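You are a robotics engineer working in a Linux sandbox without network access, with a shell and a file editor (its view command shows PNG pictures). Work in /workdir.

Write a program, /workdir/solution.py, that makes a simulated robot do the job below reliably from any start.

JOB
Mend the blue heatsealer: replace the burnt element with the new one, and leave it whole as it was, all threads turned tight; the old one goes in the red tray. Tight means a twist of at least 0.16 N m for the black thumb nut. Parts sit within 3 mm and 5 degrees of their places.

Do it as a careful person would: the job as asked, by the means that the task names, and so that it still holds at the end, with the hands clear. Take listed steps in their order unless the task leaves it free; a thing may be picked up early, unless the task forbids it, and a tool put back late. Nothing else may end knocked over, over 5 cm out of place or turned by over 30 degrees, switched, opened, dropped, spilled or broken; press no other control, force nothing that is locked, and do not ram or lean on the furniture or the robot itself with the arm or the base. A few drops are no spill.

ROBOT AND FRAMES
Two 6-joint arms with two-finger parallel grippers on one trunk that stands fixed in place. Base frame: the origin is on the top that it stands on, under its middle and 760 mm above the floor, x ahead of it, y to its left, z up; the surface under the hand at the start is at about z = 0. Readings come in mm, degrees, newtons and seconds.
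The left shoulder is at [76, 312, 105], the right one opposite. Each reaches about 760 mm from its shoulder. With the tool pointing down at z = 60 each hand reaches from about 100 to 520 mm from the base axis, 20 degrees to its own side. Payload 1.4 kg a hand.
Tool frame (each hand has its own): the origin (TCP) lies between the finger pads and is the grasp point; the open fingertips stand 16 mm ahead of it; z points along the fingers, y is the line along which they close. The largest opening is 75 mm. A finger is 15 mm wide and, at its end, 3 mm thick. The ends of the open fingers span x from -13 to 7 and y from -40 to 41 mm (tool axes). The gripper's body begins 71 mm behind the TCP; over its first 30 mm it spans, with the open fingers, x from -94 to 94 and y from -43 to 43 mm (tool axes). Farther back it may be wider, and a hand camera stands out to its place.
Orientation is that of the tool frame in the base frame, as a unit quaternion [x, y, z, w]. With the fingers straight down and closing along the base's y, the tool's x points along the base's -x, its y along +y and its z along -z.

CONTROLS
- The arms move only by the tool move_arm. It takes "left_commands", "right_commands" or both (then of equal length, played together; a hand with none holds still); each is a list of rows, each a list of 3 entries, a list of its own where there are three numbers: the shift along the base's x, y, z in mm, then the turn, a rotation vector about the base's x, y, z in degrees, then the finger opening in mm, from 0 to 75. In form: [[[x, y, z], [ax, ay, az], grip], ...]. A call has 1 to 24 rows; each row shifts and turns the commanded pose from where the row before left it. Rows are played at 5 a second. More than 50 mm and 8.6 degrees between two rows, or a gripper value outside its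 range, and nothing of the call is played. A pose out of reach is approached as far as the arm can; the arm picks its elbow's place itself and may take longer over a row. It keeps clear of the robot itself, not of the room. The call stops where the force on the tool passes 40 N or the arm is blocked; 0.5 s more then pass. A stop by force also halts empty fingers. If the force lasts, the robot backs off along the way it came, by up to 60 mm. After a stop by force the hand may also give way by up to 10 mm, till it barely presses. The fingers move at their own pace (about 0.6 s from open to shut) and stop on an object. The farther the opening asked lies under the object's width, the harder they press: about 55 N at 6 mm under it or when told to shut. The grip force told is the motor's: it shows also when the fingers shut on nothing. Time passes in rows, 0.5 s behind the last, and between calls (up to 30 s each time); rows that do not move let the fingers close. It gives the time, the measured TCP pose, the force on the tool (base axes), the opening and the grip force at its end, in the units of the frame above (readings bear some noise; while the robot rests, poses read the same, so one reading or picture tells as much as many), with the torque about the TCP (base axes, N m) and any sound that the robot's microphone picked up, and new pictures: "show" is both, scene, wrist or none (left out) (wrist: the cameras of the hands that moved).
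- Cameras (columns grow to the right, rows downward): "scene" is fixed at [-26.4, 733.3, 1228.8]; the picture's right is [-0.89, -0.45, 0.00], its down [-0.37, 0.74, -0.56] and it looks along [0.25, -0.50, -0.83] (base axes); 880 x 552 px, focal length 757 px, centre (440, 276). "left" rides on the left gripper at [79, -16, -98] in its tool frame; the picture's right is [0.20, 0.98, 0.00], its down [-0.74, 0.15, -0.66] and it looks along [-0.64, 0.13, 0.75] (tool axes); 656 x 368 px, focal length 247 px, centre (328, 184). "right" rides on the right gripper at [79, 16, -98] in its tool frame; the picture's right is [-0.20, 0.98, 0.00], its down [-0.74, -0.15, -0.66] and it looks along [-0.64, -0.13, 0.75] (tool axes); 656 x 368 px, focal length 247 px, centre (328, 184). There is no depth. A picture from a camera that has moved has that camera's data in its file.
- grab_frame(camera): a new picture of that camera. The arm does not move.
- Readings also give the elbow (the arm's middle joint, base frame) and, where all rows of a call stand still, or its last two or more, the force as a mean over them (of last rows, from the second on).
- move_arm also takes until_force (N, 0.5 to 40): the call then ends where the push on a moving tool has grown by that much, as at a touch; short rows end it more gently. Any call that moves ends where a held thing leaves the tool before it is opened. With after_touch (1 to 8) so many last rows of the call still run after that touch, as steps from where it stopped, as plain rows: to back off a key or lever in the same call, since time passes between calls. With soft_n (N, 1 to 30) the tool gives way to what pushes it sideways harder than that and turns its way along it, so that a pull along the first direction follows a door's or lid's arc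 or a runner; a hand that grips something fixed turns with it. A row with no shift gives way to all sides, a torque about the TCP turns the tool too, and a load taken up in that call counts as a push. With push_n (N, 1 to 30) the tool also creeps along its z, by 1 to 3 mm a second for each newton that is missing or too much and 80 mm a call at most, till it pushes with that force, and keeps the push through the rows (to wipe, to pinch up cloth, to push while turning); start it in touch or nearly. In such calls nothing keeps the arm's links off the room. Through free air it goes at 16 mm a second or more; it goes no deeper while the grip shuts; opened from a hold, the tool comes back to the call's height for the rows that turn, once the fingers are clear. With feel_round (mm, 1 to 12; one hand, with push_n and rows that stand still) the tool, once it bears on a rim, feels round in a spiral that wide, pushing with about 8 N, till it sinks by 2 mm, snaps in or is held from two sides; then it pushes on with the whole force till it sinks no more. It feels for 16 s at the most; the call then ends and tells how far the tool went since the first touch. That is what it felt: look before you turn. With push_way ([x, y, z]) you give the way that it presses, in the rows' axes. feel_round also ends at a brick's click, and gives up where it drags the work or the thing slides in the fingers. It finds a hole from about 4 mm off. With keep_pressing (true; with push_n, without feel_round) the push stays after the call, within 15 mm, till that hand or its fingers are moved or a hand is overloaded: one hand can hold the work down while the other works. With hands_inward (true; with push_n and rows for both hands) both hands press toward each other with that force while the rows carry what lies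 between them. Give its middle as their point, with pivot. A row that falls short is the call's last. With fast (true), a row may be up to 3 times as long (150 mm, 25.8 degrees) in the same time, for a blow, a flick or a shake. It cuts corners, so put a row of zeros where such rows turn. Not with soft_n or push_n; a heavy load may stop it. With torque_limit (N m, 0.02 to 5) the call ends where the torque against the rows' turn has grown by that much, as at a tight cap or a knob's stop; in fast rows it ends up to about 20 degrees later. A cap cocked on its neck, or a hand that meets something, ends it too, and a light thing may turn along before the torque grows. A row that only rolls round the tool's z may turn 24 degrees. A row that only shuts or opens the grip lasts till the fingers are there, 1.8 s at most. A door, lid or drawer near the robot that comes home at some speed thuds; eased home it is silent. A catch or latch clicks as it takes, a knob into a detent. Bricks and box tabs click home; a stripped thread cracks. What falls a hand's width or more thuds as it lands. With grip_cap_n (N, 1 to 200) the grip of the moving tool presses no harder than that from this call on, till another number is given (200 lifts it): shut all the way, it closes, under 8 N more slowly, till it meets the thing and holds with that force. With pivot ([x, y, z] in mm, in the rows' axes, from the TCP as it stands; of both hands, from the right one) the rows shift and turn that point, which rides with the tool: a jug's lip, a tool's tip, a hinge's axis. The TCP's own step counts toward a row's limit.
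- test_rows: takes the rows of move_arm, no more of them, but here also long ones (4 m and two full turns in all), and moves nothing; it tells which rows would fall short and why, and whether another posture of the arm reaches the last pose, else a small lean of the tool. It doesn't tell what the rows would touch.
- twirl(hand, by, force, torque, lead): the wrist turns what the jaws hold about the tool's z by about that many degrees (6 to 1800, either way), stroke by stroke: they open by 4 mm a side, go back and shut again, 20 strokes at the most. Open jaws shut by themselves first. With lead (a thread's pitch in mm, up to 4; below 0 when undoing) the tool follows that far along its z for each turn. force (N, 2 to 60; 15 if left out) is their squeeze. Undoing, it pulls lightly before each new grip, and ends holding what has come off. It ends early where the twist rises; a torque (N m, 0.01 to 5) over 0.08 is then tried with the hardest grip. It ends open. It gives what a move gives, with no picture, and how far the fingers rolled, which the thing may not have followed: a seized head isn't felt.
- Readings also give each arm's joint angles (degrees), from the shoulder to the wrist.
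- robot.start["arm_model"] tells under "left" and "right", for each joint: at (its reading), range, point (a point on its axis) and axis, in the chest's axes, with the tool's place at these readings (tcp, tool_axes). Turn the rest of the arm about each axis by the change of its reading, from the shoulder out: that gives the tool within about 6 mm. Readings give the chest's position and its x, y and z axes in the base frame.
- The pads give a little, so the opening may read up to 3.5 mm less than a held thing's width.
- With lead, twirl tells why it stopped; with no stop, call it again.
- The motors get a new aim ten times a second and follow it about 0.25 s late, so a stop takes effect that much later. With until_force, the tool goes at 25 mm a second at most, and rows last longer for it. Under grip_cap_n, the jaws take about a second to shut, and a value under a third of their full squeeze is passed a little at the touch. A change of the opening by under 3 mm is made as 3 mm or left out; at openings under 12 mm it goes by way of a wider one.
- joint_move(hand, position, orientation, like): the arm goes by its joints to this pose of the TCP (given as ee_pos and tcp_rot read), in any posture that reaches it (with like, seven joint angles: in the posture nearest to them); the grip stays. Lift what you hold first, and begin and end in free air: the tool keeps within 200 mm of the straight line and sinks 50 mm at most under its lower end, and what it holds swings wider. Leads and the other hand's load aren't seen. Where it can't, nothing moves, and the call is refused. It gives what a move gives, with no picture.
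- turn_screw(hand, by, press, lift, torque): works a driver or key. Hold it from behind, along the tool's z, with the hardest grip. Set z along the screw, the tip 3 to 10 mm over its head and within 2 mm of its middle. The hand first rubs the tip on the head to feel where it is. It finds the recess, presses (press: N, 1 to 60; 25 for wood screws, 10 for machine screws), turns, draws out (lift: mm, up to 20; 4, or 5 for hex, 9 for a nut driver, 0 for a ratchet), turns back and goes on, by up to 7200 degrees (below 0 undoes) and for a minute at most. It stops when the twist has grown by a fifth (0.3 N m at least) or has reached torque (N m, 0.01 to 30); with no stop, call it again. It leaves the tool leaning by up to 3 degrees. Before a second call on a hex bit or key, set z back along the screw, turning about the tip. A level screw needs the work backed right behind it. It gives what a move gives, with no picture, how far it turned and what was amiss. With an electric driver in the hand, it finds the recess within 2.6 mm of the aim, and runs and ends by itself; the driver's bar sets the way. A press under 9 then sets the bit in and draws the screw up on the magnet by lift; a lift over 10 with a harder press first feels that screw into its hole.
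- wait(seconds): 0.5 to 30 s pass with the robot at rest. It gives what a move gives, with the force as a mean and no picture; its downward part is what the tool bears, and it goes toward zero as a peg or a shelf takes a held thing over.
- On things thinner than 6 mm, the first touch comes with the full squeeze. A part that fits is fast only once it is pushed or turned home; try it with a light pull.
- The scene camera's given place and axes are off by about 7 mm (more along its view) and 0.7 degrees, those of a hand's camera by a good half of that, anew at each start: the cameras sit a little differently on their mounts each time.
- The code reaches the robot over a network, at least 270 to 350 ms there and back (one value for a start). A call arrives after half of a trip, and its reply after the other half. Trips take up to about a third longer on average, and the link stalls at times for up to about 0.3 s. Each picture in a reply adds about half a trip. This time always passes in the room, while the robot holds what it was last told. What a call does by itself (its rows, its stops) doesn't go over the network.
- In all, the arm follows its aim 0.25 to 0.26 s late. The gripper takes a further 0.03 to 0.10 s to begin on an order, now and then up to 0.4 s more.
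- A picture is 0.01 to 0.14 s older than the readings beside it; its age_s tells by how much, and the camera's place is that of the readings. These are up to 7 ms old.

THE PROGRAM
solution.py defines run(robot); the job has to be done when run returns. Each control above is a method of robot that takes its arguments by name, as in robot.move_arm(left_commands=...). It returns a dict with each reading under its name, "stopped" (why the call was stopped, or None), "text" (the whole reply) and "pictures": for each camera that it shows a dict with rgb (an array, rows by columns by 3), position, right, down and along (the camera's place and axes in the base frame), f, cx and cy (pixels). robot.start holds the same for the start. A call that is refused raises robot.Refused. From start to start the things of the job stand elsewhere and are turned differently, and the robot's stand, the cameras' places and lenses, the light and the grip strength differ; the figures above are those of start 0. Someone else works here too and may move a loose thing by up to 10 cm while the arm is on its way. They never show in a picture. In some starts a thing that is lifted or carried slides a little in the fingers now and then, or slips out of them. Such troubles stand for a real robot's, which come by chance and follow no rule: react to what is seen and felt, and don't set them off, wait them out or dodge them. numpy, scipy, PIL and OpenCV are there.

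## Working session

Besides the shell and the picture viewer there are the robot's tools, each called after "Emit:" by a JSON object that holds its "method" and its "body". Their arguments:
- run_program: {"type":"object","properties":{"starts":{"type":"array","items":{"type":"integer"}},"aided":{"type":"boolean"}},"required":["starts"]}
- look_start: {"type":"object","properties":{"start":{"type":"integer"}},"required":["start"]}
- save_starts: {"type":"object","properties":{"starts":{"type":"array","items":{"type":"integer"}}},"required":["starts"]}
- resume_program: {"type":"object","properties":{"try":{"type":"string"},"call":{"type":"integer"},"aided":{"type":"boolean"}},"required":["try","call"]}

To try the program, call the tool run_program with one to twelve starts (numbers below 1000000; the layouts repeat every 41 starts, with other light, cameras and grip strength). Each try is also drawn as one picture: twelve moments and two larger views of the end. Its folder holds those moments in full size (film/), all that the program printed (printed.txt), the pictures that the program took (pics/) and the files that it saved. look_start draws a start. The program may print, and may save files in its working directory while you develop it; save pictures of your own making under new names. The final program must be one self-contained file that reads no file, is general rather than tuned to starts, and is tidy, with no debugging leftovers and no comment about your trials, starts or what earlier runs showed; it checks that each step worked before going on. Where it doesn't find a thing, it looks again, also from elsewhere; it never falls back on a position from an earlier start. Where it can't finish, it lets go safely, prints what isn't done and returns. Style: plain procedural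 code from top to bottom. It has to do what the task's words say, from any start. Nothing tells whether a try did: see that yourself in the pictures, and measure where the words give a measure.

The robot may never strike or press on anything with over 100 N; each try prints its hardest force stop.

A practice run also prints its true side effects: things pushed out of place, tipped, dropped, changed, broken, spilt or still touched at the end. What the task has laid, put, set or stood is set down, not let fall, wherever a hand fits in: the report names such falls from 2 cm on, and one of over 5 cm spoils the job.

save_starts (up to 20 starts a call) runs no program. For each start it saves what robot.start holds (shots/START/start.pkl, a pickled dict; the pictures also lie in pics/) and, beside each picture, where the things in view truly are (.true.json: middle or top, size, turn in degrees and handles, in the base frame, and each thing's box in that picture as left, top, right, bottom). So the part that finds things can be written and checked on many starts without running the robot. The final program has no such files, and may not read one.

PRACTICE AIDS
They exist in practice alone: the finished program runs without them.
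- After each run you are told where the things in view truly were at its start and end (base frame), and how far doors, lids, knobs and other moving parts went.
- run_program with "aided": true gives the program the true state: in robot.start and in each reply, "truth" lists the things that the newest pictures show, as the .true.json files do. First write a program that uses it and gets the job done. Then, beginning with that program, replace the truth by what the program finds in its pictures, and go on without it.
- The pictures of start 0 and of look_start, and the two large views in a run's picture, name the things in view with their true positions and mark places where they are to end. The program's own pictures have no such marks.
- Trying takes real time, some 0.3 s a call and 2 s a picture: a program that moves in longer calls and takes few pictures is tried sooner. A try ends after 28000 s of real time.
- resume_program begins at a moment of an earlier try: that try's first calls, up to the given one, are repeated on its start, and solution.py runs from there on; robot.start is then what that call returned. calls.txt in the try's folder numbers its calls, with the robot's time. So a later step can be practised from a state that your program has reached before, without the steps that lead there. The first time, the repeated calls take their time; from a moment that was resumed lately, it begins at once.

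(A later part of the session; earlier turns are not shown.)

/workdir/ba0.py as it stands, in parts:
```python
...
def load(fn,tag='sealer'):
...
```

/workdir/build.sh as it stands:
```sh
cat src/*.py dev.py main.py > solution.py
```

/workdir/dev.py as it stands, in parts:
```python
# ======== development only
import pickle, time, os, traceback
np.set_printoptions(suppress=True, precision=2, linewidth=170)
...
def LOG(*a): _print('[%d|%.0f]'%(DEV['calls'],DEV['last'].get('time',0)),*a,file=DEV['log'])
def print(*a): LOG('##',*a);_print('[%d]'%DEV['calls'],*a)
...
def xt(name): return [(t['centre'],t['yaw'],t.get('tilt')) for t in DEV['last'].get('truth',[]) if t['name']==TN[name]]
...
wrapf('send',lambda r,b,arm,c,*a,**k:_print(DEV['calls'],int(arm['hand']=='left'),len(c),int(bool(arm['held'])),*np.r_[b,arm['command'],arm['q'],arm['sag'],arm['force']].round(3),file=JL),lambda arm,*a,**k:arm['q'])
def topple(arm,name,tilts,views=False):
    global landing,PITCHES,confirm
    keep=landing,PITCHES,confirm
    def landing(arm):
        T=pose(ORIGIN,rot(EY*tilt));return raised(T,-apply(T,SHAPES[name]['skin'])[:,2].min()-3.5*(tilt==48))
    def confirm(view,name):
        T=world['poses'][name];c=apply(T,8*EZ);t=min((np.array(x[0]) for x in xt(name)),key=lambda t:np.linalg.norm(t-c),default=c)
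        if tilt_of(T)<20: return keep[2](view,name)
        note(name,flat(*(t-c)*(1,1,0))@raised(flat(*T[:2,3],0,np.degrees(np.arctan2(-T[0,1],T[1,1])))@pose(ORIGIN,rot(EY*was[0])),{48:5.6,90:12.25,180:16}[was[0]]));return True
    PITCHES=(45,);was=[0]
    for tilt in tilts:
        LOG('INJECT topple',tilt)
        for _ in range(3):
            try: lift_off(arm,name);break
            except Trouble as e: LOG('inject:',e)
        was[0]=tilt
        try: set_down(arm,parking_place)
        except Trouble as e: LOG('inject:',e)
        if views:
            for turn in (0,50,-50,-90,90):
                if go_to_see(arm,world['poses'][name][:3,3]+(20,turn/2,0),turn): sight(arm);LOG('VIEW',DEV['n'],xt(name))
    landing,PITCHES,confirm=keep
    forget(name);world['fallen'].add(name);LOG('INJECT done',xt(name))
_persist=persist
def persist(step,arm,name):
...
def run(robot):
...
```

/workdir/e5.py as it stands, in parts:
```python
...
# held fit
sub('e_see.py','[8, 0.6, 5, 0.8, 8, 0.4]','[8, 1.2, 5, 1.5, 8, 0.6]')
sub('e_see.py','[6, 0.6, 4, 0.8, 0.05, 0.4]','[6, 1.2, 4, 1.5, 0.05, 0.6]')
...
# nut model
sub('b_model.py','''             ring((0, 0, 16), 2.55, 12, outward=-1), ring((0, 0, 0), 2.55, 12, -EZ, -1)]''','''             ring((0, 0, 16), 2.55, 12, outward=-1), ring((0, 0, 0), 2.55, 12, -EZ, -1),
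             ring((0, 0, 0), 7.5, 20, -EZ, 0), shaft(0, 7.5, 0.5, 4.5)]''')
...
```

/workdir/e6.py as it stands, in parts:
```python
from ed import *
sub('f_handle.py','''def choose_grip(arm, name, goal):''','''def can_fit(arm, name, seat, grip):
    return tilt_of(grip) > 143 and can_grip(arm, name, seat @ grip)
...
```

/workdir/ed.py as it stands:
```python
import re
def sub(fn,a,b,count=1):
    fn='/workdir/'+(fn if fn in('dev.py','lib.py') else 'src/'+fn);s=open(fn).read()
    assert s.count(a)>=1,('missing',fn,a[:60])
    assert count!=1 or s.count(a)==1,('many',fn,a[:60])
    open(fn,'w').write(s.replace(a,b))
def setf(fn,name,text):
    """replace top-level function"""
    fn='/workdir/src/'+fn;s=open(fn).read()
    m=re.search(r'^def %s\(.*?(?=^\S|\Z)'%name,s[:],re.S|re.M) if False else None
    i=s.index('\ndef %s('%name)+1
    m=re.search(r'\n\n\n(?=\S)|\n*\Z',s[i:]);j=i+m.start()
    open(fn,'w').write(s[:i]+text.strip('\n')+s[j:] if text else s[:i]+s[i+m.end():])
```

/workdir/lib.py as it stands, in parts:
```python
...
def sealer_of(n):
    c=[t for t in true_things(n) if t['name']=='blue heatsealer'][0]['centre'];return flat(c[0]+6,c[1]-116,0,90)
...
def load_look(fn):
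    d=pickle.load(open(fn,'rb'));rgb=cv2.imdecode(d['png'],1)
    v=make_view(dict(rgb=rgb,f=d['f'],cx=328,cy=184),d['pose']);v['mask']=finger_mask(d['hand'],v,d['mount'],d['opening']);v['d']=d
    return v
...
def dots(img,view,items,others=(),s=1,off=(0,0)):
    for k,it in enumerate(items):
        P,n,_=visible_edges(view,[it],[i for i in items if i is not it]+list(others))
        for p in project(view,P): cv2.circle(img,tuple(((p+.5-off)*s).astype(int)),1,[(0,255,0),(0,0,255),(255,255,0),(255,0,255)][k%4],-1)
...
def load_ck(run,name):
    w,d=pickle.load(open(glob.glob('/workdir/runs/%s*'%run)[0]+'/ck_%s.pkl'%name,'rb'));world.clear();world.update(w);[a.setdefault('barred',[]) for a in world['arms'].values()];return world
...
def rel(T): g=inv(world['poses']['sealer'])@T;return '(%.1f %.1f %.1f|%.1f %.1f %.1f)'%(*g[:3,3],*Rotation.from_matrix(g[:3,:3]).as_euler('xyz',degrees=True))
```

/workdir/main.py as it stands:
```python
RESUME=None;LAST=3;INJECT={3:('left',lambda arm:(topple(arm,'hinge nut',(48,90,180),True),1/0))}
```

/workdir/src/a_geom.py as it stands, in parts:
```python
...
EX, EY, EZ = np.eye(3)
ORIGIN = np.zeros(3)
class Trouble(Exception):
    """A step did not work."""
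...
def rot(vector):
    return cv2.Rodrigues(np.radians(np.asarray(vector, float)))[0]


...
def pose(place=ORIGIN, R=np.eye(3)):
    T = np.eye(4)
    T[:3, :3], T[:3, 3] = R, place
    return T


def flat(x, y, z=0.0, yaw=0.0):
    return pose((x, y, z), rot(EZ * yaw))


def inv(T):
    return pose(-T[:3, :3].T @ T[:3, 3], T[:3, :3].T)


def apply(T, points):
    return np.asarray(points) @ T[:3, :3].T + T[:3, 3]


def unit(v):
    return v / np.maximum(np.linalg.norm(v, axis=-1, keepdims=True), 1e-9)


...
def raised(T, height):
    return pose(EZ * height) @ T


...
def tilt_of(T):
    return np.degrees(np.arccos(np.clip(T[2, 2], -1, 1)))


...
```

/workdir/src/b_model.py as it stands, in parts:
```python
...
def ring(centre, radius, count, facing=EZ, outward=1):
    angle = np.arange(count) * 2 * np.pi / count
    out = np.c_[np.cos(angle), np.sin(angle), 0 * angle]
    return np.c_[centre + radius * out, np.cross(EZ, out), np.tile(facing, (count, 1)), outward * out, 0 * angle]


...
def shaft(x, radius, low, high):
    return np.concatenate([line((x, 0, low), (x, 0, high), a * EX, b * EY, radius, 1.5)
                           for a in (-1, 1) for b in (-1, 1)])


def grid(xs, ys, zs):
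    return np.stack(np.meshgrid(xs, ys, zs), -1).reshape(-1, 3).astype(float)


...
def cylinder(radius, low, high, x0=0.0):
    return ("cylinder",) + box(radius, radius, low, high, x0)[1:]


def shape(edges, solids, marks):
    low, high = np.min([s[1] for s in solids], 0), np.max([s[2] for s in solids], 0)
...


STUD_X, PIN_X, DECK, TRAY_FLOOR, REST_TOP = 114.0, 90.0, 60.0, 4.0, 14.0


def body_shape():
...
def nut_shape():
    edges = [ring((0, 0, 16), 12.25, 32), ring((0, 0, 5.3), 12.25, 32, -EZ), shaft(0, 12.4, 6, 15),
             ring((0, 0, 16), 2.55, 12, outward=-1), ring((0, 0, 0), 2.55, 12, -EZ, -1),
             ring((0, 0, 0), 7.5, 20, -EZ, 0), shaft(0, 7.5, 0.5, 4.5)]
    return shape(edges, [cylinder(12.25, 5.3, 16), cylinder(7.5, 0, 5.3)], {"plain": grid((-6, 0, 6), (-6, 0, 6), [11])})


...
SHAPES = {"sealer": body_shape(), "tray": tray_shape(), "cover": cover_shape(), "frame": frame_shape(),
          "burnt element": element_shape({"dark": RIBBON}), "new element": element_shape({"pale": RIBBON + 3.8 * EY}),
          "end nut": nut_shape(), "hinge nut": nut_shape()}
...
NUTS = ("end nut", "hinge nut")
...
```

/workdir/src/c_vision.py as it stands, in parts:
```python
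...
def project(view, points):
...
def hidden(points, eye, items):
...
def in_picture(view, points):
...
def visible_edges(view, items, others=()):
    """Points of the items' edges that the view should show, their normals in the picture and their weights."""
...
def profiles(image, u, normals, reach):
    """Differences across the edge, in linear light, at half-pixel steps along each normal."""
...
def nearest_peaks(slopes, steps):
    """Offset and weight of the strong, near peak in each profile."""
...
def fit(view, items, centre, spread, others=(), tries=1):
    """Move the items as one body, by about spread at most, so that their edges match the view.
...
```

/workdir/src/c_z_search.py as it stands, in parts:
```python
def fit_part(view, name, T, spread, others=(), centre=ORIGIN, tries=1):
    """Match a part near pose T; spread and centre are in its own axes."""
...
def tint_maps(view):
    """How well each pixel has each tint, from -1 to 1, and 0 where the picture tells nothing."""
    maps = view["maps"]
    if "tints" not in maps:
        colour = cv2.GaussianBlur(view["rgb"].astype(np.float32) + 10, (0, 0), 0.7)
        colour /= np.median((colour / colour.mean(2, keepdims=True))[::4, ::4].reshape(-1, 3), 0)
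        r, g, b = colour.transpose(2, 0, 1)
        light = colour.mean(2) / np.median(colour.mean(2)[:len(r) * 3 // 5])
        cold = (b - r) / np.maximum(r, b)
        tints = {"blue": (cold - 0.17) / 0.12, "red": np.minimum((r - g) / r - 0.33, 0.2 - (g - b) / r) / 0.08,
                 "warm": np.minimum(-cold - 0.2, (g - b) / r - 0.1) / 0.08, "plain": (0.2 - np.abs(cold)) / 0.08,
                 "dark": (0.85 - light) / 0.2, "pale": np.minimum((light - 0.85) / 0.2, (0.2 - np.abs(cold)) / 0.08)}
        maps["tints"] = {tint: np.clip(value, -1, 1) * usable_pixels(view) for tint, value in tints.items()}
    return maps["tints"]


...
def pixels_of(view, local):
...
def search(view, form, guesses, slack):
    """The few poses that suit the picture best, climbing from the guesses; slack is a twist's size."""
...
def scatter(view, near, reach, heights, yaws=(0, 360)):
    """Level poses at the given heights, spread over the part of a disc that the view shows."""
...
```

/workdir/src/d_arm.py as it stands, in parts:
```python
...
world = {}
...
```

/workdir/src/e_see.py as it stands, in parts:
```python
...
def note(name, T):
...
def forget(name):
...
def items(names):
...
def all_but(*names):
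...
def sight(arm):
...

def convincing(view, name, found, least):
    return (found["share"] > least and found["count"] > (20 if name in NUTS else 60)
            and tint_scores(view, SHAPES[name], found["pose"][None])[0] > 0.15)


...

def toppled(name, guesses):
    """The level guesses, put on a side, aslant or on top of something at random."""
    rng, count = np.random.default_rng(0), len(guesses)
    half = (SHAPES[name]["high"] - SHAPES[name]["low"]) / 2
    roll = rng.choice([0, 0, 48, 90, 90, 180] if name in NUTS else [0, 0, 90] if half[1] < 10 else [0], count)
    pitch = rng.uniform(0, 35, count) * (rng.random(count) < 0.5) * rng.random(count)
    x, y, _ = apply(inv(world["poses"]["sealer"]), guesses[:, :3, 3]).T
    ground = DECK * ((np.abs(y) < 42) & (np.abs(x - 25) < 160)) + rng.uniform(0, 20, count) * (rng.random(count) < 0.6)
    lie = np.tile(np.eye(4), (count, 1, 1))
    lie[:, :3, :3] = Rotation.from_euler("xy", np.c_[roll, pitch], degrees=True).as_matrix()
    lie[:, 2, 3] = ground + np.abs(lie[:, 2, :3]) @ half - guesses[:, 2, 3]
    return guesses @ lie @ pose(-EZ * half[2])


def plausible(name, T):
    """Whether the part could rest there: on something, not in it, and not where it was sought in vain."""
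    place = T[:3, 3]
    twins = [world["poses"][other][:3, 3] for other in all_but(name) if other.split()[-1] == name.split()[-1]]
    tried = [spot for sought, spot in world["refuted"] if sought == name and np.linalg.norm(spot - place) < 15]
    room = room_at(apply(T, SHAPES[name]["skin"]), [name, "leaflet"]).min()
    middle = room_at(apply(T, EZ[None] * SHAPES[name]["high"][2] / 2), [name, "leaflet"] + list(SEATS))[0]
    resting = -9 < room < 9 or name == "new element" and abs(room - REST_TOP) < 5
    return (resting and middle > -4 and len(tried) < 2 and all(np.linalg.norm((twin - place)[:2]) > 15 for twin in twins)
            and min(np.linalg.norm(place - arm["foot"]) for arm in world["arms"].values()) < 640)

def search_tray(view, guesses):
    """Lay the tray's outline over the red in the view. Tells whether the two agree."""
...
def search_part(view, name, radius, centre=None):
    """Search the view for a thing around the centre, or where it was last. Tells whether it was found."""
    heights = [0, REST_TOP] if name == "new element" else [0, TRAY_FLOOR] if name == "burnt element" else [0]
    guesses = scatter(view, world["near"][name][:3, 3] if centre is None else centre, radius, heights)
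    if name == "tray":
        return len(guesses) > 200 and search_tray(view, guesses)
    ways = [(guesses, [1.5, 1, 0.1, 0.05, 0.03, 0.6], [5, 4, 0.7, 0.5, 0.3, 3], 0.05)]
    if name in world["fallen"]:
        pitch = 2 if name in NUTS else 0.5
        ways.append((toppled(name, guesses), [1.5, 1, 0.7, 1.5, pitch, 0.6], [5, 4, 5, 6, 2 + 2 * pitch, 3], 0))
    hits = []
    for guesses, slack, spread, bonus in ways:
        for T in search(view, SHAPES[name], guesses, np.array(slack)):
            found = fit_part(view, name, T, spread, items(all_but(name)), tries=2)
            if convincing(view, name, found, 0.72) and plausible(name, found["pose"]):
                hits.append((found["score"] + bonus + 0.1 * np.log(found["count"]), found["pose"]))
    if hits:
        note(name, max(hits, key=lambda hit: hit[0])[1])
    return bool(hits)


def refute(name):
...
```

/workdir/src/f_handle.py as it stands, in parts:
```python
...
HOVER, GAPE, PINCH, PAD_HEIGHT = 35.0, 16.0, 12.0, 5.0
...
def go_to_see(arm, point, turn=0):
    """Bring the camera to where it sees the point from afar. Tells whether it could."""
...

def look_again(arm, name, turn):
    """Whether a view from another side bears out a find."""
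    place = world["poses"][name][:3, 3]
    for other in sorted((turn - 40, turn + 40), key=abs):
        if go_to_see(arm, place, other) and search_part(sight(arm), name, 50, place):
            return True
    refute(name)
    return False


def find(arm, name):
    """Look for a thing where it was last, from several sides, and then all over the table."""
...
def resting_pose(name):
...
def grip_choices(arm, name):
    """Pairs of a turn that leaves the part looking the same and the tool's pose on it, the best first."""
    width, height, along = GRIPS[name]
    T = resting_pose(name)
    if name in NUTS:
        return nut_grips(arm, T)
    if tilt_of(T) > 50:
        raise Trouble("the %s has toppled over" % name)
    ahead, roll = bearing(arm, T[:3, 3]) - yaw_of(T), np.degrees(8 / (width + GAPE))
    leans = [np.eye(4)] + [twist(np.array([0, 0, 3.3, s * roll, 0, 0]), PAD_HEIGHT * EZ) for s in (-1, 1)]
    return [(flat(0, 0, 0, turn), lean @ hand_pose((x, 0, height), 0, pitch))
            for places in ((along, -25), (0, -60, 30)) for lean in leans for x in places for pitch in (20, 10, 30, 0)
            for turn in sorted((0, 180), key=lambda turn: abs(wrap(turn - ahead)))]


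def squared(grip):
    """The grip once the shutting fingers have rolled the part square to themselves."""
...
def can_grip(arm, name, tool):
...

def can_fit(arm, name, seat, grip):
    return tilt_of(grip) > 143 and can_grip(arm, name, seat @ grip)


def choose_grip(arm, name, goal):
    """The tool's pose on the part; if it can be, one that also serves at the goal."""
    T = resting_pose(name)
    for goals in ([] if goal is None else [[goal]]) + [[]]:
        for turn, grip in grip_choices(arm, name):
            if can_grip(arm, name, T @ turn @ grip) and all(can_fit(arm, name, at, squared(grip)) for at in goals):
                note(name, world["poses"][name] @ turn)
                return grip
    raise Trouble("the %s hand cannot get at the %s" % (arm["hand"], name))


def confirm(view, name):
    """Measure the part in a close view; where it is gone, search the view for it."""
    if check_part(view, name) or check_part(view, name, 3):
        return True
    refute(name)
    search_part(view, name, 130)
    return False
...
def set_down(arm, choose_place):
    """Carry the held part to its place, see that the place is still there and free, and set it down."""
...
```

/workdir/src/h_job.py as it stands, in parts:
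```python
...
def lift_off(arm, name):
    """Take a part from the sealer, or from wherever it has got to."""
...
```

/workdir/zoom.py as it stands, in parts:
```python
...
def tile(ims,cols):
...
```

```bash
cd /workdir && cat > t29.py <<'E'
from lib import *
R=pickle.load(open('nuthits.pkl','rb'));rows=[]
ANG=np.arange(16)*np.pi/8
KN=np.concatenate([np.c_[r*np.cos(ANG),r*np.sin(ANG),0*ANG+z] for r,z in((10.5,8),(10.5,13.5),(6,11))])
for r in R:
    if len(r)<2: continue
    v=load_look(r[0]['fn']);colour = cv2.GaussianBlur(v["rgb"].astype(np.float32) + 10, (0, 0), 0.7)
    colour /= np.median((colour / colour.mean(2, keepdims=True))[::4, ::4].reshape(-1, 3), 0)
    light = colour.mean(2) / np.median(colour.mean(2)[:len(colour) * 3 // 5]);sat=1-colour.min(2)/colour.max(2)
    for h in r[1:]:
        v['pose']=h['vpose'];T=h['pose'];eye=v['pose'][:3,3];oth=[(SHAPES[k],X) for k,X in h['others'].items()]
        P=apply(T,KN);ok=in_picture(v,P)&~hidden(P,eye,oth)
        if ok.sum()<5: continue
        u=project(v,P[ok]).round().astype(int);L=light[u[:,1],u[:,0]];Sa=sat[u[:,1],u[:,0]]
        c=apply(T,9*EZ);cu=project(v,c);rad=v['f']/np.linalg.norm(c-eye)*24
        ru=np.clip((cu+rad*np.c_[np.cos(ANG),np.sin(ANG)]).round().astype(int),0,(655,367));around=np.median(light[ru[:,1],ru[:,0]])
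        pts,nrm,sh=visible_edges(v,[(SHAPES['end nut'],T)],oth);nul=[]
        for dx in((3,0),(-3,0),(0,3),(0,-3),(5,5),(-5,5),(5,-5),(-5,-5)):
            sl,st=profiles(v['image'],project(v,pts)+dx,nrm,2);o,w=nearest_peaks(np.linalg.norm(sl,axis=2),st);nul.append(((np.abs(o)<1)*np.sqrt(w)*(w>.2))@sh)
        rows.append(dict(h,dark=np.percentile(L,20),rel=np.percentile(L,20)/around,mean=L.mean()/around,sat=np.percentile(Sa,65),null=np.mean(nul),vis=ok.mean(),dist=np.linalg.norm(c-eye),others=None))
pickle.dump(rows,open('nutfeat.pkl','wb'))
T=[r for r in rows if r['err']<8];Fa=[r for r in rows if r['err']>25]
print(len(T),len(Fa),len(rows))
for k in('share','score','count','dark','rel','mean','sat','null','vis'):
    print(k.ljust(6),'true',np.percentile([r[k] for r in T],[0,2,10,50,90,98,100]),'false',np.percentile([r[k] for r in Fa],[0,2,10,50,90,98,100]))
E
time python t29.py
```

```text
807 343 1244
share  true [0.6  0.69 0.78 0.85 0.95 0.98 1.  ] false [0.6  0.6  0.62 0.7  0.82 0.91 1.  ]
score  true [0.51 0.63 0.74 0.81 0.9  0.94 0.97] false [0.45 0.51 0.56 0.63 0.76 0.83 0.93]
count  true [23. 28. 32. 47. 55. 59. 62.] false [16. 17. 20. 26. 32. 37. 42.]
dark   true [0.2  0.22 0.23 0.29 0.48 0.66 0.72] false [0.16 0.22 0.42 0.86 1.71 2.19 2.46]
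rel    true [0.18 0.19 0.22 0.3  0.49 0.61 0.88] false [0.22 0.24 0.39 0.86 1.57 2.24 2.65]
mean   true [0.23 0.32 0.34 0.39 0.67 0.99 1.27] false [0.34 0.4  0.55 0.99 1.74 2.33 3.03]
sat    true [0.01 0.02 0.02 0.03 0.04 0.05 0.07] false [0.01 0.02 0.02 0.05 0.24 0.42 0.61]
null   true [0.14 0.16 0.18 0.26 0.35 0.37 0.4 ] false [0.02 0.14 0.23 0.32 0.45 0.49 0.53]
vis    true [0.77 0.85 1.   1.   1.   1.   1.  ] false [0.1  0.25 0.69 1.   1.   1.   1.  ]
real	0m16.784s
user	0m16.213s
sys	0m0.738s
```

```bash
cd /workdir && cat > t30.py <<'E'
from lib import *
rows=pickle.load(open('nutfeat.pkl','rb'));R=pickle.load(open('nuthits.pkl','rb'))
ok=lambda r:r['share']>.72 and r['count']>20 and r['dark']<.72 and r['sat']<.13 and r['vis']>.4 and r['mean']<1.0
ims=[]
def crop(r,txt):
    v=load_look(r['fn']);v['pose']=r['vpose'];c=apply(r['pose'],8*EZ);u=project(v,c).astype(int);im=np.pad(v['rgb'],((40,40),(40,40),(0,0)))
    im=cv2.resize(im[u[1]+5:u[1]+75,u[0]+5:u[0]+75,::-1],None,fx=2,fy=2,interpolation=cv2.INTER_CUBIC).copy();dots(im,v,[(SHAPES['end nut'],r['pose'])],s=2,off=u-35)
    cv2.putText(im,txt,(2,12),0,.4,(255,255,255),1);return im
miss=0;tot=0;tiltok=[]
for r in R:
    if not r: continue
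    H=[h for h in rows if h['fn']==r[0]['fn'] and ok(h)]
    best=max(H,key=lambda h:h['score']+.05*(h['way']==0)+.1*np.log(h['count']),default=None)
    if r[0]['vis']:
        tot+=1;dist=min(np.linalg.norm(t-r[0]['eye']) for t,_ in r[0]['vis'])
        if best is None or best['err']>12:
            miss+=1;print('miss',r[0]['fn'],'dist %.0f'%dist,[tl for _,tl in r[0]['vis']],[(round(h['share'],2),h['count'],round(h['dark'],2),round(h['mean'],2),round(h['sat'],2)) for h in rows if h['fn']==r[0]['fn'] and h['err']<12][:2])
        elif abs(tilt_of(best['pose'])-best['tilt'])>12: print('tilt',r[0]['fn'],'dist %.0f'%dist,best['tilt'],'%.0f'%tilt_of(best['pose']))
F=[h for h in rows if h['err']>25 and ok(h)]
print(tot,miss,len(F))
for h in F[:36]: ims.append(crop(h,'%.2f %d d%.2f m%.2f'%(h['share'],h['count'],h['dark'],h['mean'])))
cv2.imwrite('v/a.png',tile(ims,9))
E
python t30.py
```

```text
miss runs/024_start27/looks/039.pkl dist 168 [0] [(np.float64(0.89), 60, np.float32(0.35), np.float32(1.22), np.float32(0.06)), (np.float64(0.88), 58, np.float32(0.34), np.float32(1.19), np.float32(0.06))]
miss runs/024_start33/looks/057.pkl dist 377 [0] [(np.float64(0.73), 33, np.float32(0.24), np.float32(0.36), np.float32(0.03)), (np.float64(0.8), 32, np.float32(0.25), np.float32(0.36), np.float32(0.03))]
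miss runs/029_start22/looks/087.pkl dist 149 [90] []
miss runs/029_start22/looks/088.pkl dist 230 [90] []
miss runs/030_start4/looks/013.pkl dist 258 [0] [(np.float64(0.88), 47, np.float32(0.62), np.float32(1.12), np.float32(0.02)), (np.float64(0.91), 49, np.float32(0.62), np.float32(1.12), np.float32(0.02))]
miss runs/030_start4/looks/016.pkl dist 169 [0] []
miss runs/030_start7/looks/037.pkl dist 168 [42] [(np.float64(0.64), 33, np.float32(0.34), np.float32(0.49), np.float32(0.03)), (np.float64(0.61), 31, np.float32(0.34), np.float32(0.5), np.float32(0.03))]
miss runs/030_start7/looks/038.pkl dist 274 [42] [(np.float64(0.6), 33, np.float32(0.26), np.float32(0.33), np.float32(0.05))]
miss runs/030_start7/looks/039.pkl dist 260 [42] [(np.float64(0.62), 33, np.float32(0.36), np.float32(0.35), np.float32(0.03))]
tilt runs/030_start7/looks/040.pkl dist 269 42 0
miss runs/030_start7/looks/041.pkl dist 151 [42] []
miss runs/030_start7/looks/042.pkl dist 144 [42] []
109 11 17
```

View /workdir/v/a.png

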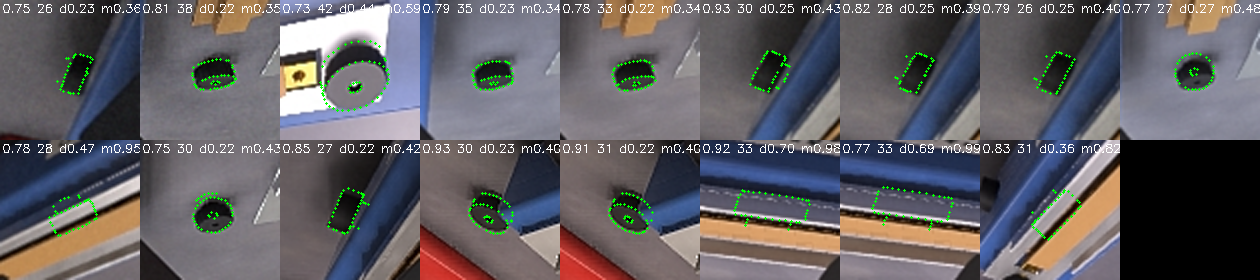

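```bash
cd /workdir && cat > e9.py <<'E'
from ed import *
sub('b_model.py','''    return shape(edges, [cylinder(12.25, 5.3, 16), cylinder(7.5, 0, 5.3)], {"plain": grid((-6, 0, 6), (-6, 0, 6), [11])})''',
'''    inside = np.concatenate([ring((0, 0, z), radius, 10)[:, :3] for radius, z in ((10.5, 8), (10.5, 13.5), (6, 11))])
    return shape(edges, [cylinder(12.25, 5.3, 16), cylinder(7.5, 0, 5.3)], {"plain": inside, "black": inside})''')
sub('b_model.py','STUD_X, PIN_X, DECK, TRAY_FLOOR, REST_TOP = 114.0, 90.0, 60.0, 4.0, 14.0\n','STUD_X, PIN_X, DECK, TRAY_FLOOR, REST_TOP = 114.0, 90.0, 60.0, 4.0, 14.0\nDIAL = np.array([-78, 46, 30.8])\n')
sub('b_model.py','''    label, socket, dial = pose((44.1, 40.3, 30.8), rot(-90 * EX)), pose((-133.1, 0, 27.3), rot(-90 * EY)), \\
        pose((-78, 40, 30.8), rot(-90 * EX))
''','''    label, socket = pose((44.1, 40.3, 30.8), rot(-90 * EX)), pose((-133.1, 0, 27.3), rot(-90 * EY))
    dial = pose(DIAL - 6 * EY, rot(-90 * EX))
''')
sub('c_z_search.py','''"dark": (0.85 - light) / 0.2, "pale"''','''"black": np.maximum(0.85 - light, 0) / 0.3, "dark": (0.85 - light) / 0.2,
                 "pale"''')
setf('e_see.py','convincing','''
def seen_tints(view, name, T):
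    """For each tint of the part, how well those of its marks that nothing hides have it."""
    values = {}
    for tint, marks in SHAPES[name]["marks"].items():
        points = apply(T, marks)
        seen = in_picture(view, points) & ~hidden(points + 3 * EZ, view["pose"][:3, 3], items(all_but(name)))
        values[tint] = np.r_[0, tint_maps(view)[tint][pixels_of(view, apply(inv(view["pose"]), points[seen]))]]
    return values


def convincing(view, name, found, least):
    """Whether a match is good enough; a toppled nut shows few of its inner edges."""
    if name in NUTS and tilt_of(found["pose"]) > 25:
        least -= 0.14
    return (found["share"] > least and found["count"] > (20 if name in NUTS else 60)
            and np.mean([values.mean() for values in seen_tints(view, name, found["pose"]).values()]) > 0.15)
''')
setf('e_see.py','toppled','''
def toppled(name, guesses):
    """The level guesses, put at random on a side, or aslant on top of something."""
    rng, count = np.random.default_rng(0), len(guesses)
    half = (SHAPES[name]["high"] - SHAPES[name]["low"]) / 2
    roll = rng.choice([0, 0, 42, 90, 90, 180] if name in NUTS else [0, 0, 90] if half[1] < 10 else [0], count)
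    pitch = rng.uniform(0, 35, count) * (rng.random(count) < 0.5) * rng.random(count) * (roll == 0)
    x, y, _ = apply(inv(world["poses"]["sealer"]), guesses[:, :3, 3]).T
    ground = DECK * ((np.abs(y) < 42) & (np.abs(x - 25) < 160)) + rng.uniform(0, 20, count) * (rng.random(count) < 0.6)
    lie = np.tile(np.eye(4), (count, 1, 1))
    lie[:, :3, :3] = Rotation.from_euler("xy", np.c_[roll, pitch], degrees=True).as_matrix()
    lie[:, 2, 3] = ground * (roll == 0) + np.abs(lie[:, 2, :3]) @ half - guesses[:, 2, 3]
    return guesses @ lie @ pose(-EZ * half[2])


def like_a_nut(view, name, T):
    """Whether there is something black and colourless at pose T, other than the dial or the second nut."""
    eye, tints = view["pose"][:3, 3], seen_tints(view, name, T)
    others = [apply(world["poses"][other], 8 * EZ) for other in all_but(name) if other in NUTS]
    beside = np.cross([apply(world["poses"]["sealer"], DIAL), *others] - eye, unit(apply(T, 8 * EZ) - eye))
    darkness = np.percentile(tints["black"], 80 if tilt_of(T) < 25 else 50)
    return (darkness > 0.4 and np.median(tints["plain"]) > 0.8 and np.linalg.norm(beside, axis=1).min() > 12
            and (tilt_of(T) < 35 or T[2, 3] < 25))
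''')
sub('e_see.py','''            if convincing(view, name, found, 0.72) and plausible(name, found["pose"]):
                hits.append((found["score"] + bonus + 0.1 * np.log(found["count"]), found["pose"]))''','''            T = found["pose"]
            if convincing(view, name, found, 0.72) and plausible(name, T) and (name not in NUTS or like_a_nut(view, name, T)):
                hits.append((found["score"] + bonus + 0.1 * np.log(found["count"]), T))''')
setf('f_handle.py','look_again','''
def look_again(arm, name, turn):
    """Whether views from other sides bear out a find."""
    for other in sorted((turn - 40, turn + 40), key=abs):
        first = world["poses"][name]
        if go_to_see(arm, first[:3, 3], other) and search_part(sight(arm), name, 50, first[:3, 3]):
            if np.linalg.norm((world["poses"][name] - first)[:3, 3]) < (15 if name in NUTS else 25):
                return True
    refute(name)
    return False
''')
sub('f_handle.py','''def can_fit(''','''def in_sight(arm, name, tool):
    """Whether the camera sees the part past the sealer while the hand hovers over this grip."""
    form, eye = SHAPES[name], (raised(tool, HOVER) @ arm["mount"])[:3, 3]
    top = form["skin"][form["skin"][:, 2] == form["high"][2]]
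    return hidden(apply(world["poses"][name], top), eye, items(["sealer"])).mean() < 0.25


def can_fit(''')
setf('f_handle.py','choose_grip','''
def choose_grip(arm, name, goal):
    """The tool's pose on the part; if it can be, one that also serves at the goal."""
    T, choices = resting_pose(name), []
    for turn, grip in grip_choices(arm, name):
        if in_sight(arm, name, T @ turn @ grip) and can_grip(arm, name, T @ turn @ grip):
            serves = goal is None or can_fit(arm, name, goal, squared(grip))
            choices.insert(0 if serves else len(choices), (turn, grip))
            if serves:
                break
    if not choices:
        refute(name)
        raise Trouble("the %s hand cannot get at the %s" % (arm["hand"], name))
    turn, grip = choices[0]
    note(name, world["poses"][name] @ turn)
    return grip
''')
sub('f_handle.py','''    if tilt_of(T) > 50:
        raise Trouble("the %s has toppled over" % name)
''','''    if tilt_of(T) > 50:
        return []
''')
E
python e9.py && cat > t31.py <<'E'
from lib import *
from multiprocessing import Pool
def job(r):
    fn=r[0]['fn'];run=fn.split('/')[1];St=sealer_of(int(run.split('start')[1]))
    load_ck('024_start22','end');v=load_look(fn);d=v['d']
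    world.update(poses=dict(d['poses']),near=dict(d['near']),fixtures=list(d['fixtures']),fitted=list(d['fitted']),refuted=[],fallen=set(NUTS))
    P=world['poses'];S=P['sealer'];names=['sealer']+d['fitted'];tool=v['pose']@inv(d['mount'])
    f=fit(v,items(names),tool[:3,3],np.array([3,3,3,1,1,1.]),items(all_but(*names)),2)
    if f['count']>60 and f['share']>.68: v['pose']=inv(f['move'])@v['pose']
    for n in NUTS:
        if n not in d['fitted'] and d['held']!=n: P.pop(n,None)
    name=[n for n in NUTS if n not in P][0];tr=[(apply(S@inv(St),np.array(t['centre'])),t.get('tilt',0)) for t in d['truth'] if t['name']=='black thumb nut']
    eye=v['pose'][:3,3];ax=v['pose'][:3,2];c=eye+ax*min(eye[2]/max(-ax[2],.3),300)*0.8
    vis=[(round(np.linalg.norm(t-eye)),tl) for t,tl in r[0]['vis']]
    if not search_part(v,name,200,c): return ('miss',fn,vis) if vis else ('ok',)
    T=P[name];e=min([(np.linalg.norm(t-apply(T,8*EZ)),tl) for t,tl in tr],default=(999,0))
    if e[0]>12: return('false',fn,vis,round(e[0]),rel(T))
    return ('tilt',fn,vis,rel(T)) if abs(tilt_of(T)-e[1])>12 else ('ok',) if e[1]<20 else ('oktop',fn,vis,rel(T))
R=[r for r in pickle.load(open('nuthits.pkl','rb')) if r]
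with Pool(2) as p: O=p.map(job,R,1)
print(sum(o[0]=='ok' for o in O),len(O))
for o in O:
    if o[0]!='ok': print(*o)
E
time python t31.py
```

```text
200 217
false runs/021_start18/looks/066.pkl [] 126 (130.1 9.5 62.0|-11.8 5.2 -96.6)
false runs/021_start6/looks/074.pkl [] 187 (-27.5 -148.6 13.2|45.6 -0.8 -19.2)
false runs/024_start0/looks/089.pkl [] 30 (163.0 93.8 12.0|42.8 -14.1 -30.0)
false runs/024_start0/looks/030.pkl [] 161 (27.8 78.1 11.6|0.9 31.8 -87.8)
false runs/024_start22/looks/015.pkl [] 23 (134.1 11.4 59.2|4.3 1.7 -53.8)
false runs/024_start22/looks/054.pkl [(389, 0)] 14 (172.6 100.6 4.3|-1.6 1.6 66.8)
false runs/024_start31/looks/017.pkl [] 42 (-154.6 31.3 0.0|-0.0 -0.1 66.5)
oktop runs/029_start22/looks/086.pkl [(167, 90)] (249.6 118.1 19.0|88.2 3.9 -114.7)
miss runs/029_start22/looks/087.pkl [(149, 90)]
tilt runs/029_start22/looks/088.pkl [(230, 90)] (238.4 123.7 -1.4|0.1 0.2 -69.7)
miss runs/030_start4/looks/016.pkl [(169, 0)]
miss runs/030_start7/looks/037.pkl [(168, 42)]
miss runs/030_start7/looks/038.pkl [(274, 42)]
false runs/030_start7/looks/039.pkl [(260, 42)] 13 (181.0 93.1 15.6|41.4 1.5 -133.3)
miss runs/030_start7/looks/040.pkl [(269, 42)]
miss runs/030_start7/looks/041.pkl [(151, 42)]
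miss runs/030_start7/looks/042.pkl [(144, 42)]
real	7m56.638s
user	14m3.992s
sys	1m24.186s
```

```bash
cd /workdir && cat > t32.py <<'E'
from lib import *
L=[('029_start22',n) for n in (86,87,88)]+[('030_start7',n) for n in range(37,43)]
ims=[]
for run,n in L:
    v=load_look('runs/%s/looks/%03d.pkl'%(run,n));d=v['d'];St=sealer_of(int(run.split('start')[1]));S=d['poses']['sealer']
    t=[apply(S@inv(St),np.array(t['centre'])) for t in d['truth'] if t['name']=='black thumb nut' and t['centre'][1]>200][0]
    u=project(v,t).astype(int);im=np.pad(v['rgb'],((40,40),(40,40),(0,0)))
    im=cv2.resize(im[u[1]+5:u[1]+75,u[0]+5:u[0]+75,::-1],None,fx=3,fy=3,interpolation=cv2.INTER_CUBIC)
    ims.append((255*(im/255.)**.6).astype(np.uint8))
for run,n,p in (('021_start18',66,(130,9.5,70)),('021_start6',74,(-27,-148,13)),('024_start0',89,(163,94,14)),('024_start0',30,(28,78,18)),('024_start22',15,(134,11,67)),('024_start31',17,(-154,31,8))):
    v=load_look('runs/%s/looks/%03d.pkl'%(run,n));u=project(v,apply(v['d']['poses']['sealer'],p)).astype(int);im=np.pad(v['rgb'],((40,40),(40,40),(0,0)))
    ims.append(cv2.resize(im[u[1]+5:u[1]+75,u[0]+5:u[0]+75,::-1],None,fx=3,fy=3,interpolation=cv2.INTER_CUBIC))
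cv2.imwrite('v/a.png',tile(ims,5))
E
python t32.py
```

```text
(no output)
```

View /workdir/v/a.png

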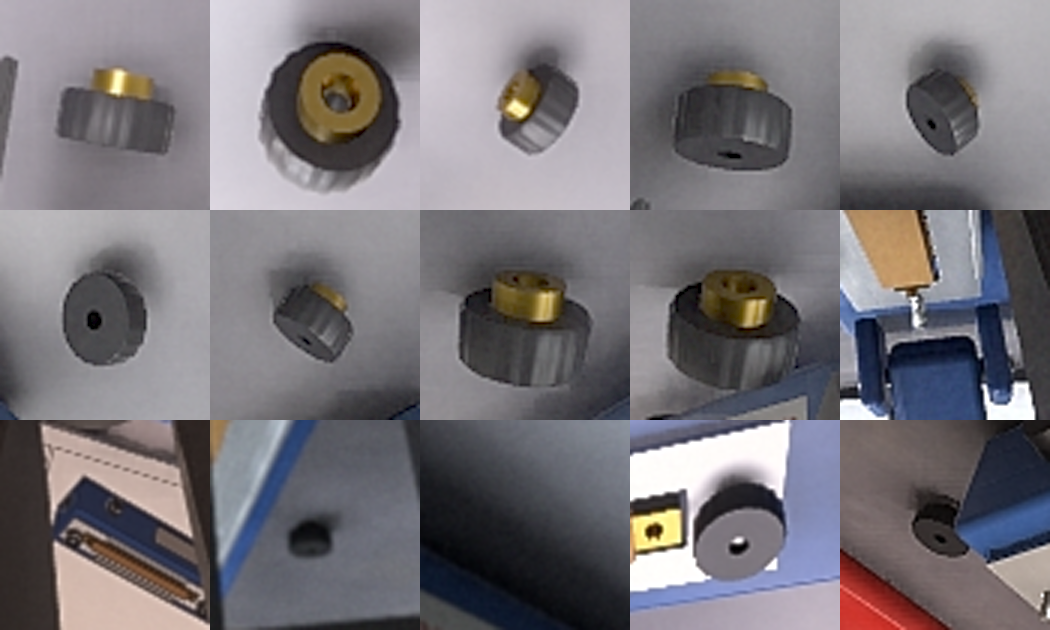

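```bash
cd /workdir && cat > t33.py <<'E'
from lib import *
import lib
L=[('029_start22',n) for n in (86,87,88)]+[('030_start7',n) for n in range(37,43)]
Vs=[]
for run,n in L:
    v=load_look('runs/%s/looks/%03d.pkl'%(run,n));d=v['d'];St=sealer_of(int(run.split('start')[1]));S=d['poses']['sealer']
    tr=[t for t in d['truth'] if t['name']=='black thumb nut' and t['centre'][1]>200][0];c=apply(S@inv(St),np.array(tr['centre']))
    T=d['poses']['hinge nut'];T=flat(*c,np.degrees(np.arctan2(-T[0,1],T[1,1])))@pose(ORIGIN,rot(EY*tr['tilt']))@pose(-8*EZ);Vs.append((v,T))
for R,h,rc,base in ((12.25,5.3,7.5,0),(12.25,5.3,6.5,0),(12.25,5.3,6.5,1),(12.25,6,6.5,1),(12.25,6,6,1),(12.25,6,7,1)):
    edges = [ring((0, 0, 16), R, 32), ring((0, 0, h), R, 32, -EZ), shaft(0, 12.4, h+.7, 15),ring((0, 0, 16), 2.55, 12, outward=-1), ring((0, 0, 0), 2.55, 12, -EZ, -1),
             ring((0, 0, 0), rc, 20, -EZ, 0), shaft(0, rc, 0.5, h-.8)]+[ring((0,0,h-.1),rc+.1,20,-EZ,0)]*base
    SHAPES['hinge nut']=shape(edges,[cylinder(R,h,16),cylinder(rc,0,h)],{})
    F=[fit_part(v,'hinge nut',T,[4,4,4,6,6,3],centre=8*EZ,tries=3) for v,T in Vs]
    print(R,h,rc,base,np.array([f['share'] for f in F]),'%.3f'%np.mean([f['share'] for f in F]),np.array([tilt_of(f['pose']) for f in F]).round())
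E
python t33.py
```

```text
Traceback (most recent call last):
  File "/workdir/t33.py", line 8, in <module>
    T=d['poses']['hinge nut'];T=flat(*c,np.degrees(np.arctan2(-T[0,1],T[1,1])))@pose(ORIGIN,rot(EY*tr['tilt']))@pose(-8*EZ);Vs.append((v,T))
      ~~~~~~~~~~^^^^^^^^^^^^^
KeyError: 'hinge nut'
```

```bash
cd /workdir && sed -i "s/T=d\['poses'\]\['hinge nut'\];/T=d['poses'].get('hinge nut',Vs[-1][1] if Vs else 0);/" t33.py && python t33.py
```

```text
12.25 5.3 7.5 0 [0.91 0.68 0.85 0.93 0.88 0.94 0.95 0.7  0.74] 0.844 [90. 90. 91. 42. 42. 41. 42. 42. 41.]
12.25 5.3 6.5 0 [0.96 0.75 0.87 0.93 0.88 0.94 0.93 0.77 0.87] 0.879 [90. 89. 91. 42. 42. 41. 42. 42. 42.]
12.25 5.3 6.5 1 [0.96 0.71 0.85 0.93 0.88 0.94 0.93 0.75 0.85] 0.866 [90. 89. 91. 42. 42. 41. 42. 42. 42.]
12.25 6 6.5 1 [0.63 0.75 0.71 0.92 0.78 0.93 0.85 0.65 0.83] 0.782 [91. 90. 90. 41. 42. 41. 40. 43. 39.]
12.25 6 6 1 [0.66 0.7  0.75 0.87 0.78 0.93 0.84 0.69 0.71] 0.770 [90. 95. 90. 40. 42. 41. 40. 43. 41.]
12.25 6 7 1 [0.58 0.71 0.67 0.91 0.78 0.93 0.83 0.61 0.77] 0.752 [91. 89. 89. 40. 42. 41. 42. 41. 39.]
```

```bash
cd /workdir && cat > e10.py <<'E'
from ed import *
sub('b_model.py','ring((0, 0, 0), 7.5, 20, -EZ, 0), shaft(0, 7.5, 0.5, 4.5)','ring((0, 0, 0), 6.5, 20, -EZ, 0), shaft(0, 6.5, 0.5, 4.5)')
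sub('b_model.py','cylinder(7.5, 0, 5.3)','cylinder(6.5, 0, 5.3)')
sub('e_see.py','''    """Whether a match is good enough; a toppled nut shows few of its inner edges."""
    if name in NUTS and tilt_of(found["pose"]) > 25:
        least -= 0.14
''','')
setf('e_see.py','search_part','''
def candidates(view, name, guesses):
    """Rough poses of the part in the view, each with the spread of its fit."""
    form = SHAPES[name]
    lying = search(view, form, guesses, np.array([1.5, 1, 0.1, 0.05, 0.03, 0.6]))
    rough = [(T, [5, 4, 0.7, 0.5, 0.3, 3]) for T in lying]
    if name in world["fallen"]:
        pitch = 2 if name in NUTS else 0.5
        for some in [guesses] + [scatter(view, T[:3, 3], 16, [0])[:6000] for T in lying[:2] if name in NUTS]:
            tipped = search(view, form, toppled(name, some), np.array([1.5, 1, 0.7, 1.5, pitch, 0.6]))
            rough += [(T, [5, 4, 5, 6, 2 + 2 * pitch, 3]) for T in tipped]
    return rough


def search_part(view, name, radius, centre=None):
    """Search the view for a thing around the centre, or where it was last. Tells whether it was found."""
    heights = [0, REST_TOP] if name == "new element" else [0, TRAY_FLOOR] if name == "burnt element" else [0]
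    guesses = scatter(view, world["near"][name][:3, 3] if centre is None else centre, radius, heights)
    if name == "tray":
        return len(guesses) > 200 and search_tray(view, guesses)
    hits = []
    for T, spread in candidates(view, name, guesses):
        found = fit_part(view, name, T, spread, items(all_but(name)), tries=2)
        T = found["pose"]
        if convincing(view, name, found, 0.72) and plausible(name, T) and (name not in NUTS or like_a_nut(view, name, T)):
            hits.append((found["score"] + 0.05 * (spread[2] < 1) + 0.1 * np.log(found["count"]), T))
    if hits:
        note(name, max(hits, key=lambda hit: hit[0])[1])
    return bool(hits)
''')
sub('e_see.py','''    darkness = np.percentile(tints["black"], 80 if tilt_of(T) < 25 else 50)
    return (darkness > 0.4 and np.median(tints["plain"]) > 0.8 and np.linalg.norm(beside, axis=1).min() > 12
            and (tilt_of(T) < 35 or T[2, 3] < 25))''','''    return (np.percentile(tints["black"], 80) > 0.4 and np.percentile(tints["plain"], 65) > 0.8
            and np.linalg.norm(beside, axis=1).min() > 12 and (tilt_of(T) < 35 or T[2, 3] < 25))''')
E
python e10.py && sed -i "s/^R=\[r for r in pickle.load(open('nuthits.pkl','rb')) if r\]/R=[r for r in pickle.load(open('nuthits.pkl','rb')) if r];R=R[-int(sys.argv[1]):]/" t31.py && time python t31.py 30
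```

```text
20 30
oktop runs/029_start22/looks/086.pkl [(167, 90)] (230.5 127.1 17.6|90.6 0.0 64.9)
oktop runs/029_start22/looks/087.pkl [(149, 90)] (227.6 128.8 14.7|88.5 2.0 63.9)
oktop runs/029_start22/looks/088.pkl [(230, 90)] (229.0 126.0 15.2|90.7 -0.9 65.0)
miss runs/030_start4/looks/016.pkl [(169, 0)]
oktop runs/030_start7/looks/037.pkl [(168, 42)] (185.7 93.6 7.5|41.8 8.1 -93.0)
oktop runs/030_start7/looks/038.pkl [(274, 42)] (187.0 94.9 6.7|42.8 -1.0 -83.4)
oktop runs/030_start7/looks/039.pkl [(260, 42)] (185.0 95.5 9.9|45.9 -2.6 -82.2)
oktop runs/030_start7/looks/040.pkl [(269, 42)] (185.2 92.4 4.7|40.2 12.0 -97.7)
false runs/030_start7/looks/041.pkl [(151, 42)] 187 (-66.5 148.5 31.4|0.1 7.8 -153.7)
false runs/030_start7/looks/042.pkl [(144, 42)] 131 (52.8 68.9 1.0|-3.4 9.9 -112.2)
real	1m59.039s
user	3m33.853s
sys	0m16.068s
```

```bash
cd /workdir && python - <<'E'
s=open('dev.py').read();i=s.index('def topple(');j=s.index('_persist=persist')
s=s[:i]+'''def topple(arm,name,tilts):
    global landing,PITCHES
    keep=landing,PITCHES
    def landing(arm):
        T=pose(ORIGIN,rot(EY*tilt));return raised(T,-apply(T,SHAPES[name]['skin'])[:,2].min())
    PITCHES=(45,)
    for tilt in tilts:
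        LOG('INJECT topple',tilt)
        for _ in range(3):
            try: lift_off(arm,name);break
            except Trouble as e: LOG('inject:',e)
        try: set_down(arm,parking_place)
        except Trouble as e: LOG('inject:',e)
    landing,PITCHES=keep
    forget(name);world['fallen'].add(name);LOG('INJECT done',xt(name))
'''+s[j:]
s=s.replace("import pickle, time, os, traceback","import pickle, time, os, traceback, warnings\nwarnings.simplefilter('ignore',UserWarning)")
open('dev.py','w').write(s)
E
echo "RESUME=('030_start4',1);LAST=1;INJECT={}" > main.py; sh build.sh
```

```text
(no output)
```

Emit:
{"method": "resume_program", "body": {"try": "030_start4", "call": 15, "aided": true}}

```text
start 4: the program ran to its end; ended at 184 s after 61 calls; force stops 0; side effects: none; picture: runs/031_start4/film.png
truly, at the start (base frame, mm): element middle [260.0, -80.0, 18.0], turned -90.0 degrees; brown element cover middle [400.0, 88.0, 65.0], turned -90.0 degrees; clamp frame middle [400.0, 88.0, 68.0], turned -90.0 degrees; black thumb nut middle [400.0, 202.0, 73.0], turned -90.0 degrees; black thumb nut middle [400.0, -26.0, 73.0], turned -90.0 degrees; burnt element middle [400.0, 88.0, 64.0], turned -90.0 degrees; scrap tray top [440.0, -220.0, 4.0], turned 0.0 degrees; blue heatsealer middle [394.0, 204.0, 167.0], turned -90.0 degrees; red tray middle [440.0, -220.0, 11.0], turned 0.0 degrees; leaflet middle [732.0, 31.0, 133.0], turned -102.0 degrees
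truly, at the end (base frame, mm): element middle [260.0, -80.0, 18.0], turned -90.0 degrees; brown element cover middle [400.0, 88.0, 65.0], turned -90.0 degrees; clamp frame middle [400.0, 88.0, 68.0], turned -90.0 degrees; black thumb nut middle [400.0, 202.0, 73.0], turned -90.0 degrees; black thumb nut middle [380.0, -81.0, 8.0], turned -67.0 degrees; burnt element middle [400.0, 88.0, 64.0], turned -90.0 degrees; blue heatsealer middle [394.0, 203.0, 167.0], turned -90.0 degrees; red tray middle [440.0, -220.0, 11.0], turned 0.0 degrees; leaflet middle [732.0, 31.0, 133.0], turned -102.0 degrees
[70] trouble: the end nut slipped out of the fingers
[76] ALL DONE
```

```bash
cd /workdir && grep -v "swing\|creep\|look .* sealer" runs/031_start4/log.txt | cut -c1-170 | tail -32; echo "RESUME=('024_start22',10);LAST=99;INJECT={10:('left',lambda arm:topple(arm,'hinge nut',(80,165)))}" > main.py; sh build.sh
```

```text
[15|0] == checkpoint 1 call 15 look 7
[15|0] ===== take the end nut off
[15|0]   span -42 128
[17|40]     check end nut True 0.87 n52 (-114.0 0.0 64.9|0.2 0.3 -0.0) [([400.0, 202.0, 73.0], -90.0, 0), ([400.0, -26.0, 73.0], -90.0, 0)]
[69|158]     held end nut 0.86 n35 (-114.7 -1.4 88.7|-0.3 0.0 38.5) slid [-1.6 -0.2 -0.1 -0.2  0.   0. ] [([400.0, 202.0, 73.0], -90.0, 0), ([401.0, -26.0, 96.0], -36.0, 
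[70|162]    <stopped in row 13 (right hand): the held thing left the tool; the commanded pose is now the measured one>
[70|162] ## trouble: the end nut slipped out of the fingers
[72|166]     SEARCH end nut (-169.1 20.6 1.2|-0.1 0.0 142.5) [([400.0, 202.0, 73.0], -90.0, 0), ([380.0, -81.0, 8.0], -67.0, 0)] {4s cpu}
[74|174]     SEARCH end nut (-168.3 19.7 0.2|-0.4 0.0 121.0) [([400.0, 202.0, 73.0], -90.0, 0), ([380.0, -81.0, 8.0], -67.0, 0)] {4s cpu}
[74|174]   grip end nut x -1 pitch 10 at (-168.3 19.7 0.2|0.3 -0.3 -16.2)
[76|183]     check end nut True 0.85 n51 (-168.6 19.4 0.2|0.2 -0.1 -16.2) [([400.0, 202.0, 73.0], -90.0, 0), ([380.0, -81.0, 8.0], -67.0, 0)]
[76|183] ## ALL DONE
[76|183] == checkpoint end call 76 look 15
```

Emit:
{"method": "resume_program", "body": {"try": "024_start22", "call": 428, "aided": true}}

```text
start 22: the program ran to its end; ended at 1527 s after 325 calls; force stops 0; side effects: none; picture: runs/032_start22/film.png
truly, at the start (base frame, mm): element middle [210.0, -80.0, 18.0], turned -90.0 degrees; brown element cover middle [350.0, 88.0, 65.0], turned -90.0 degrees; clamp frame middle [350.0, 88.0, 68.0], turned -90.0 degrees; black thumb nut middle [350.0, 202.0, 73.0], turned -90.0 degrees; black thumb nut middle [350.0, -26.0, 73.0], turned -90.0 degrees; burnt element middle [350.0, 88.0, 64.0], turned -90.0 degrees; scrap tray top [390.0, -220.0, 4.0], turned 0.0 degrees; red tray middle [390.0, -220.0, 11.0], turned 0.0 degrees; blue heatsealer middle [344.0, 204.0, 167.0], turned -90.0 degrees; bead basin middle [726.0, 456.0, 36.0], turned -84.0 degrees; bag of mixed beads middle [726.0, 456.0, 20.0], turned 90.0 degrees; leaflet middle [681.0, 31.0, 133.0], turned -89.0 degrees; bag of mixed beads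 middle [737.0, 474.0, 55.0], turned 140.0 degrees
truly, at the end (base frame, mm): element middle [351.0, 87.0, 64.0], turned -90.0 degrees; brown element cover middle [351.0, 88.0, 65.0], turned -90.0 degrees; clamp frame middle [350.0, 87.0, 68.0], turned -90.0 degrees; black thumb nut middle [350.0, 202.0, 73.0], turned -31.0 degrees; black thumb nut middle [350.0, -26.0, 73.0], turned -125.0 degrees; burnt element middle [388.0, -219.0, 8.0], turned 179.0 degrees; scrap tray top [390.0, -219.0, 4.0], turned 0.0 degrees; red tray middle [390.0, -219.0, 11.0], turned 0.0 degrees; blue heatsealer middle [344.0, 203.0, 167.0], turned -90.0 degrees; filled white mailer middle [377.0, 891.0, 23.0], turned 90.0 degrees
[536] trouble: the hinge nut is nowhere to be seen
[751] the hinge nut is tight at a reading of 0.37 N m
[753] ALL DONE
```

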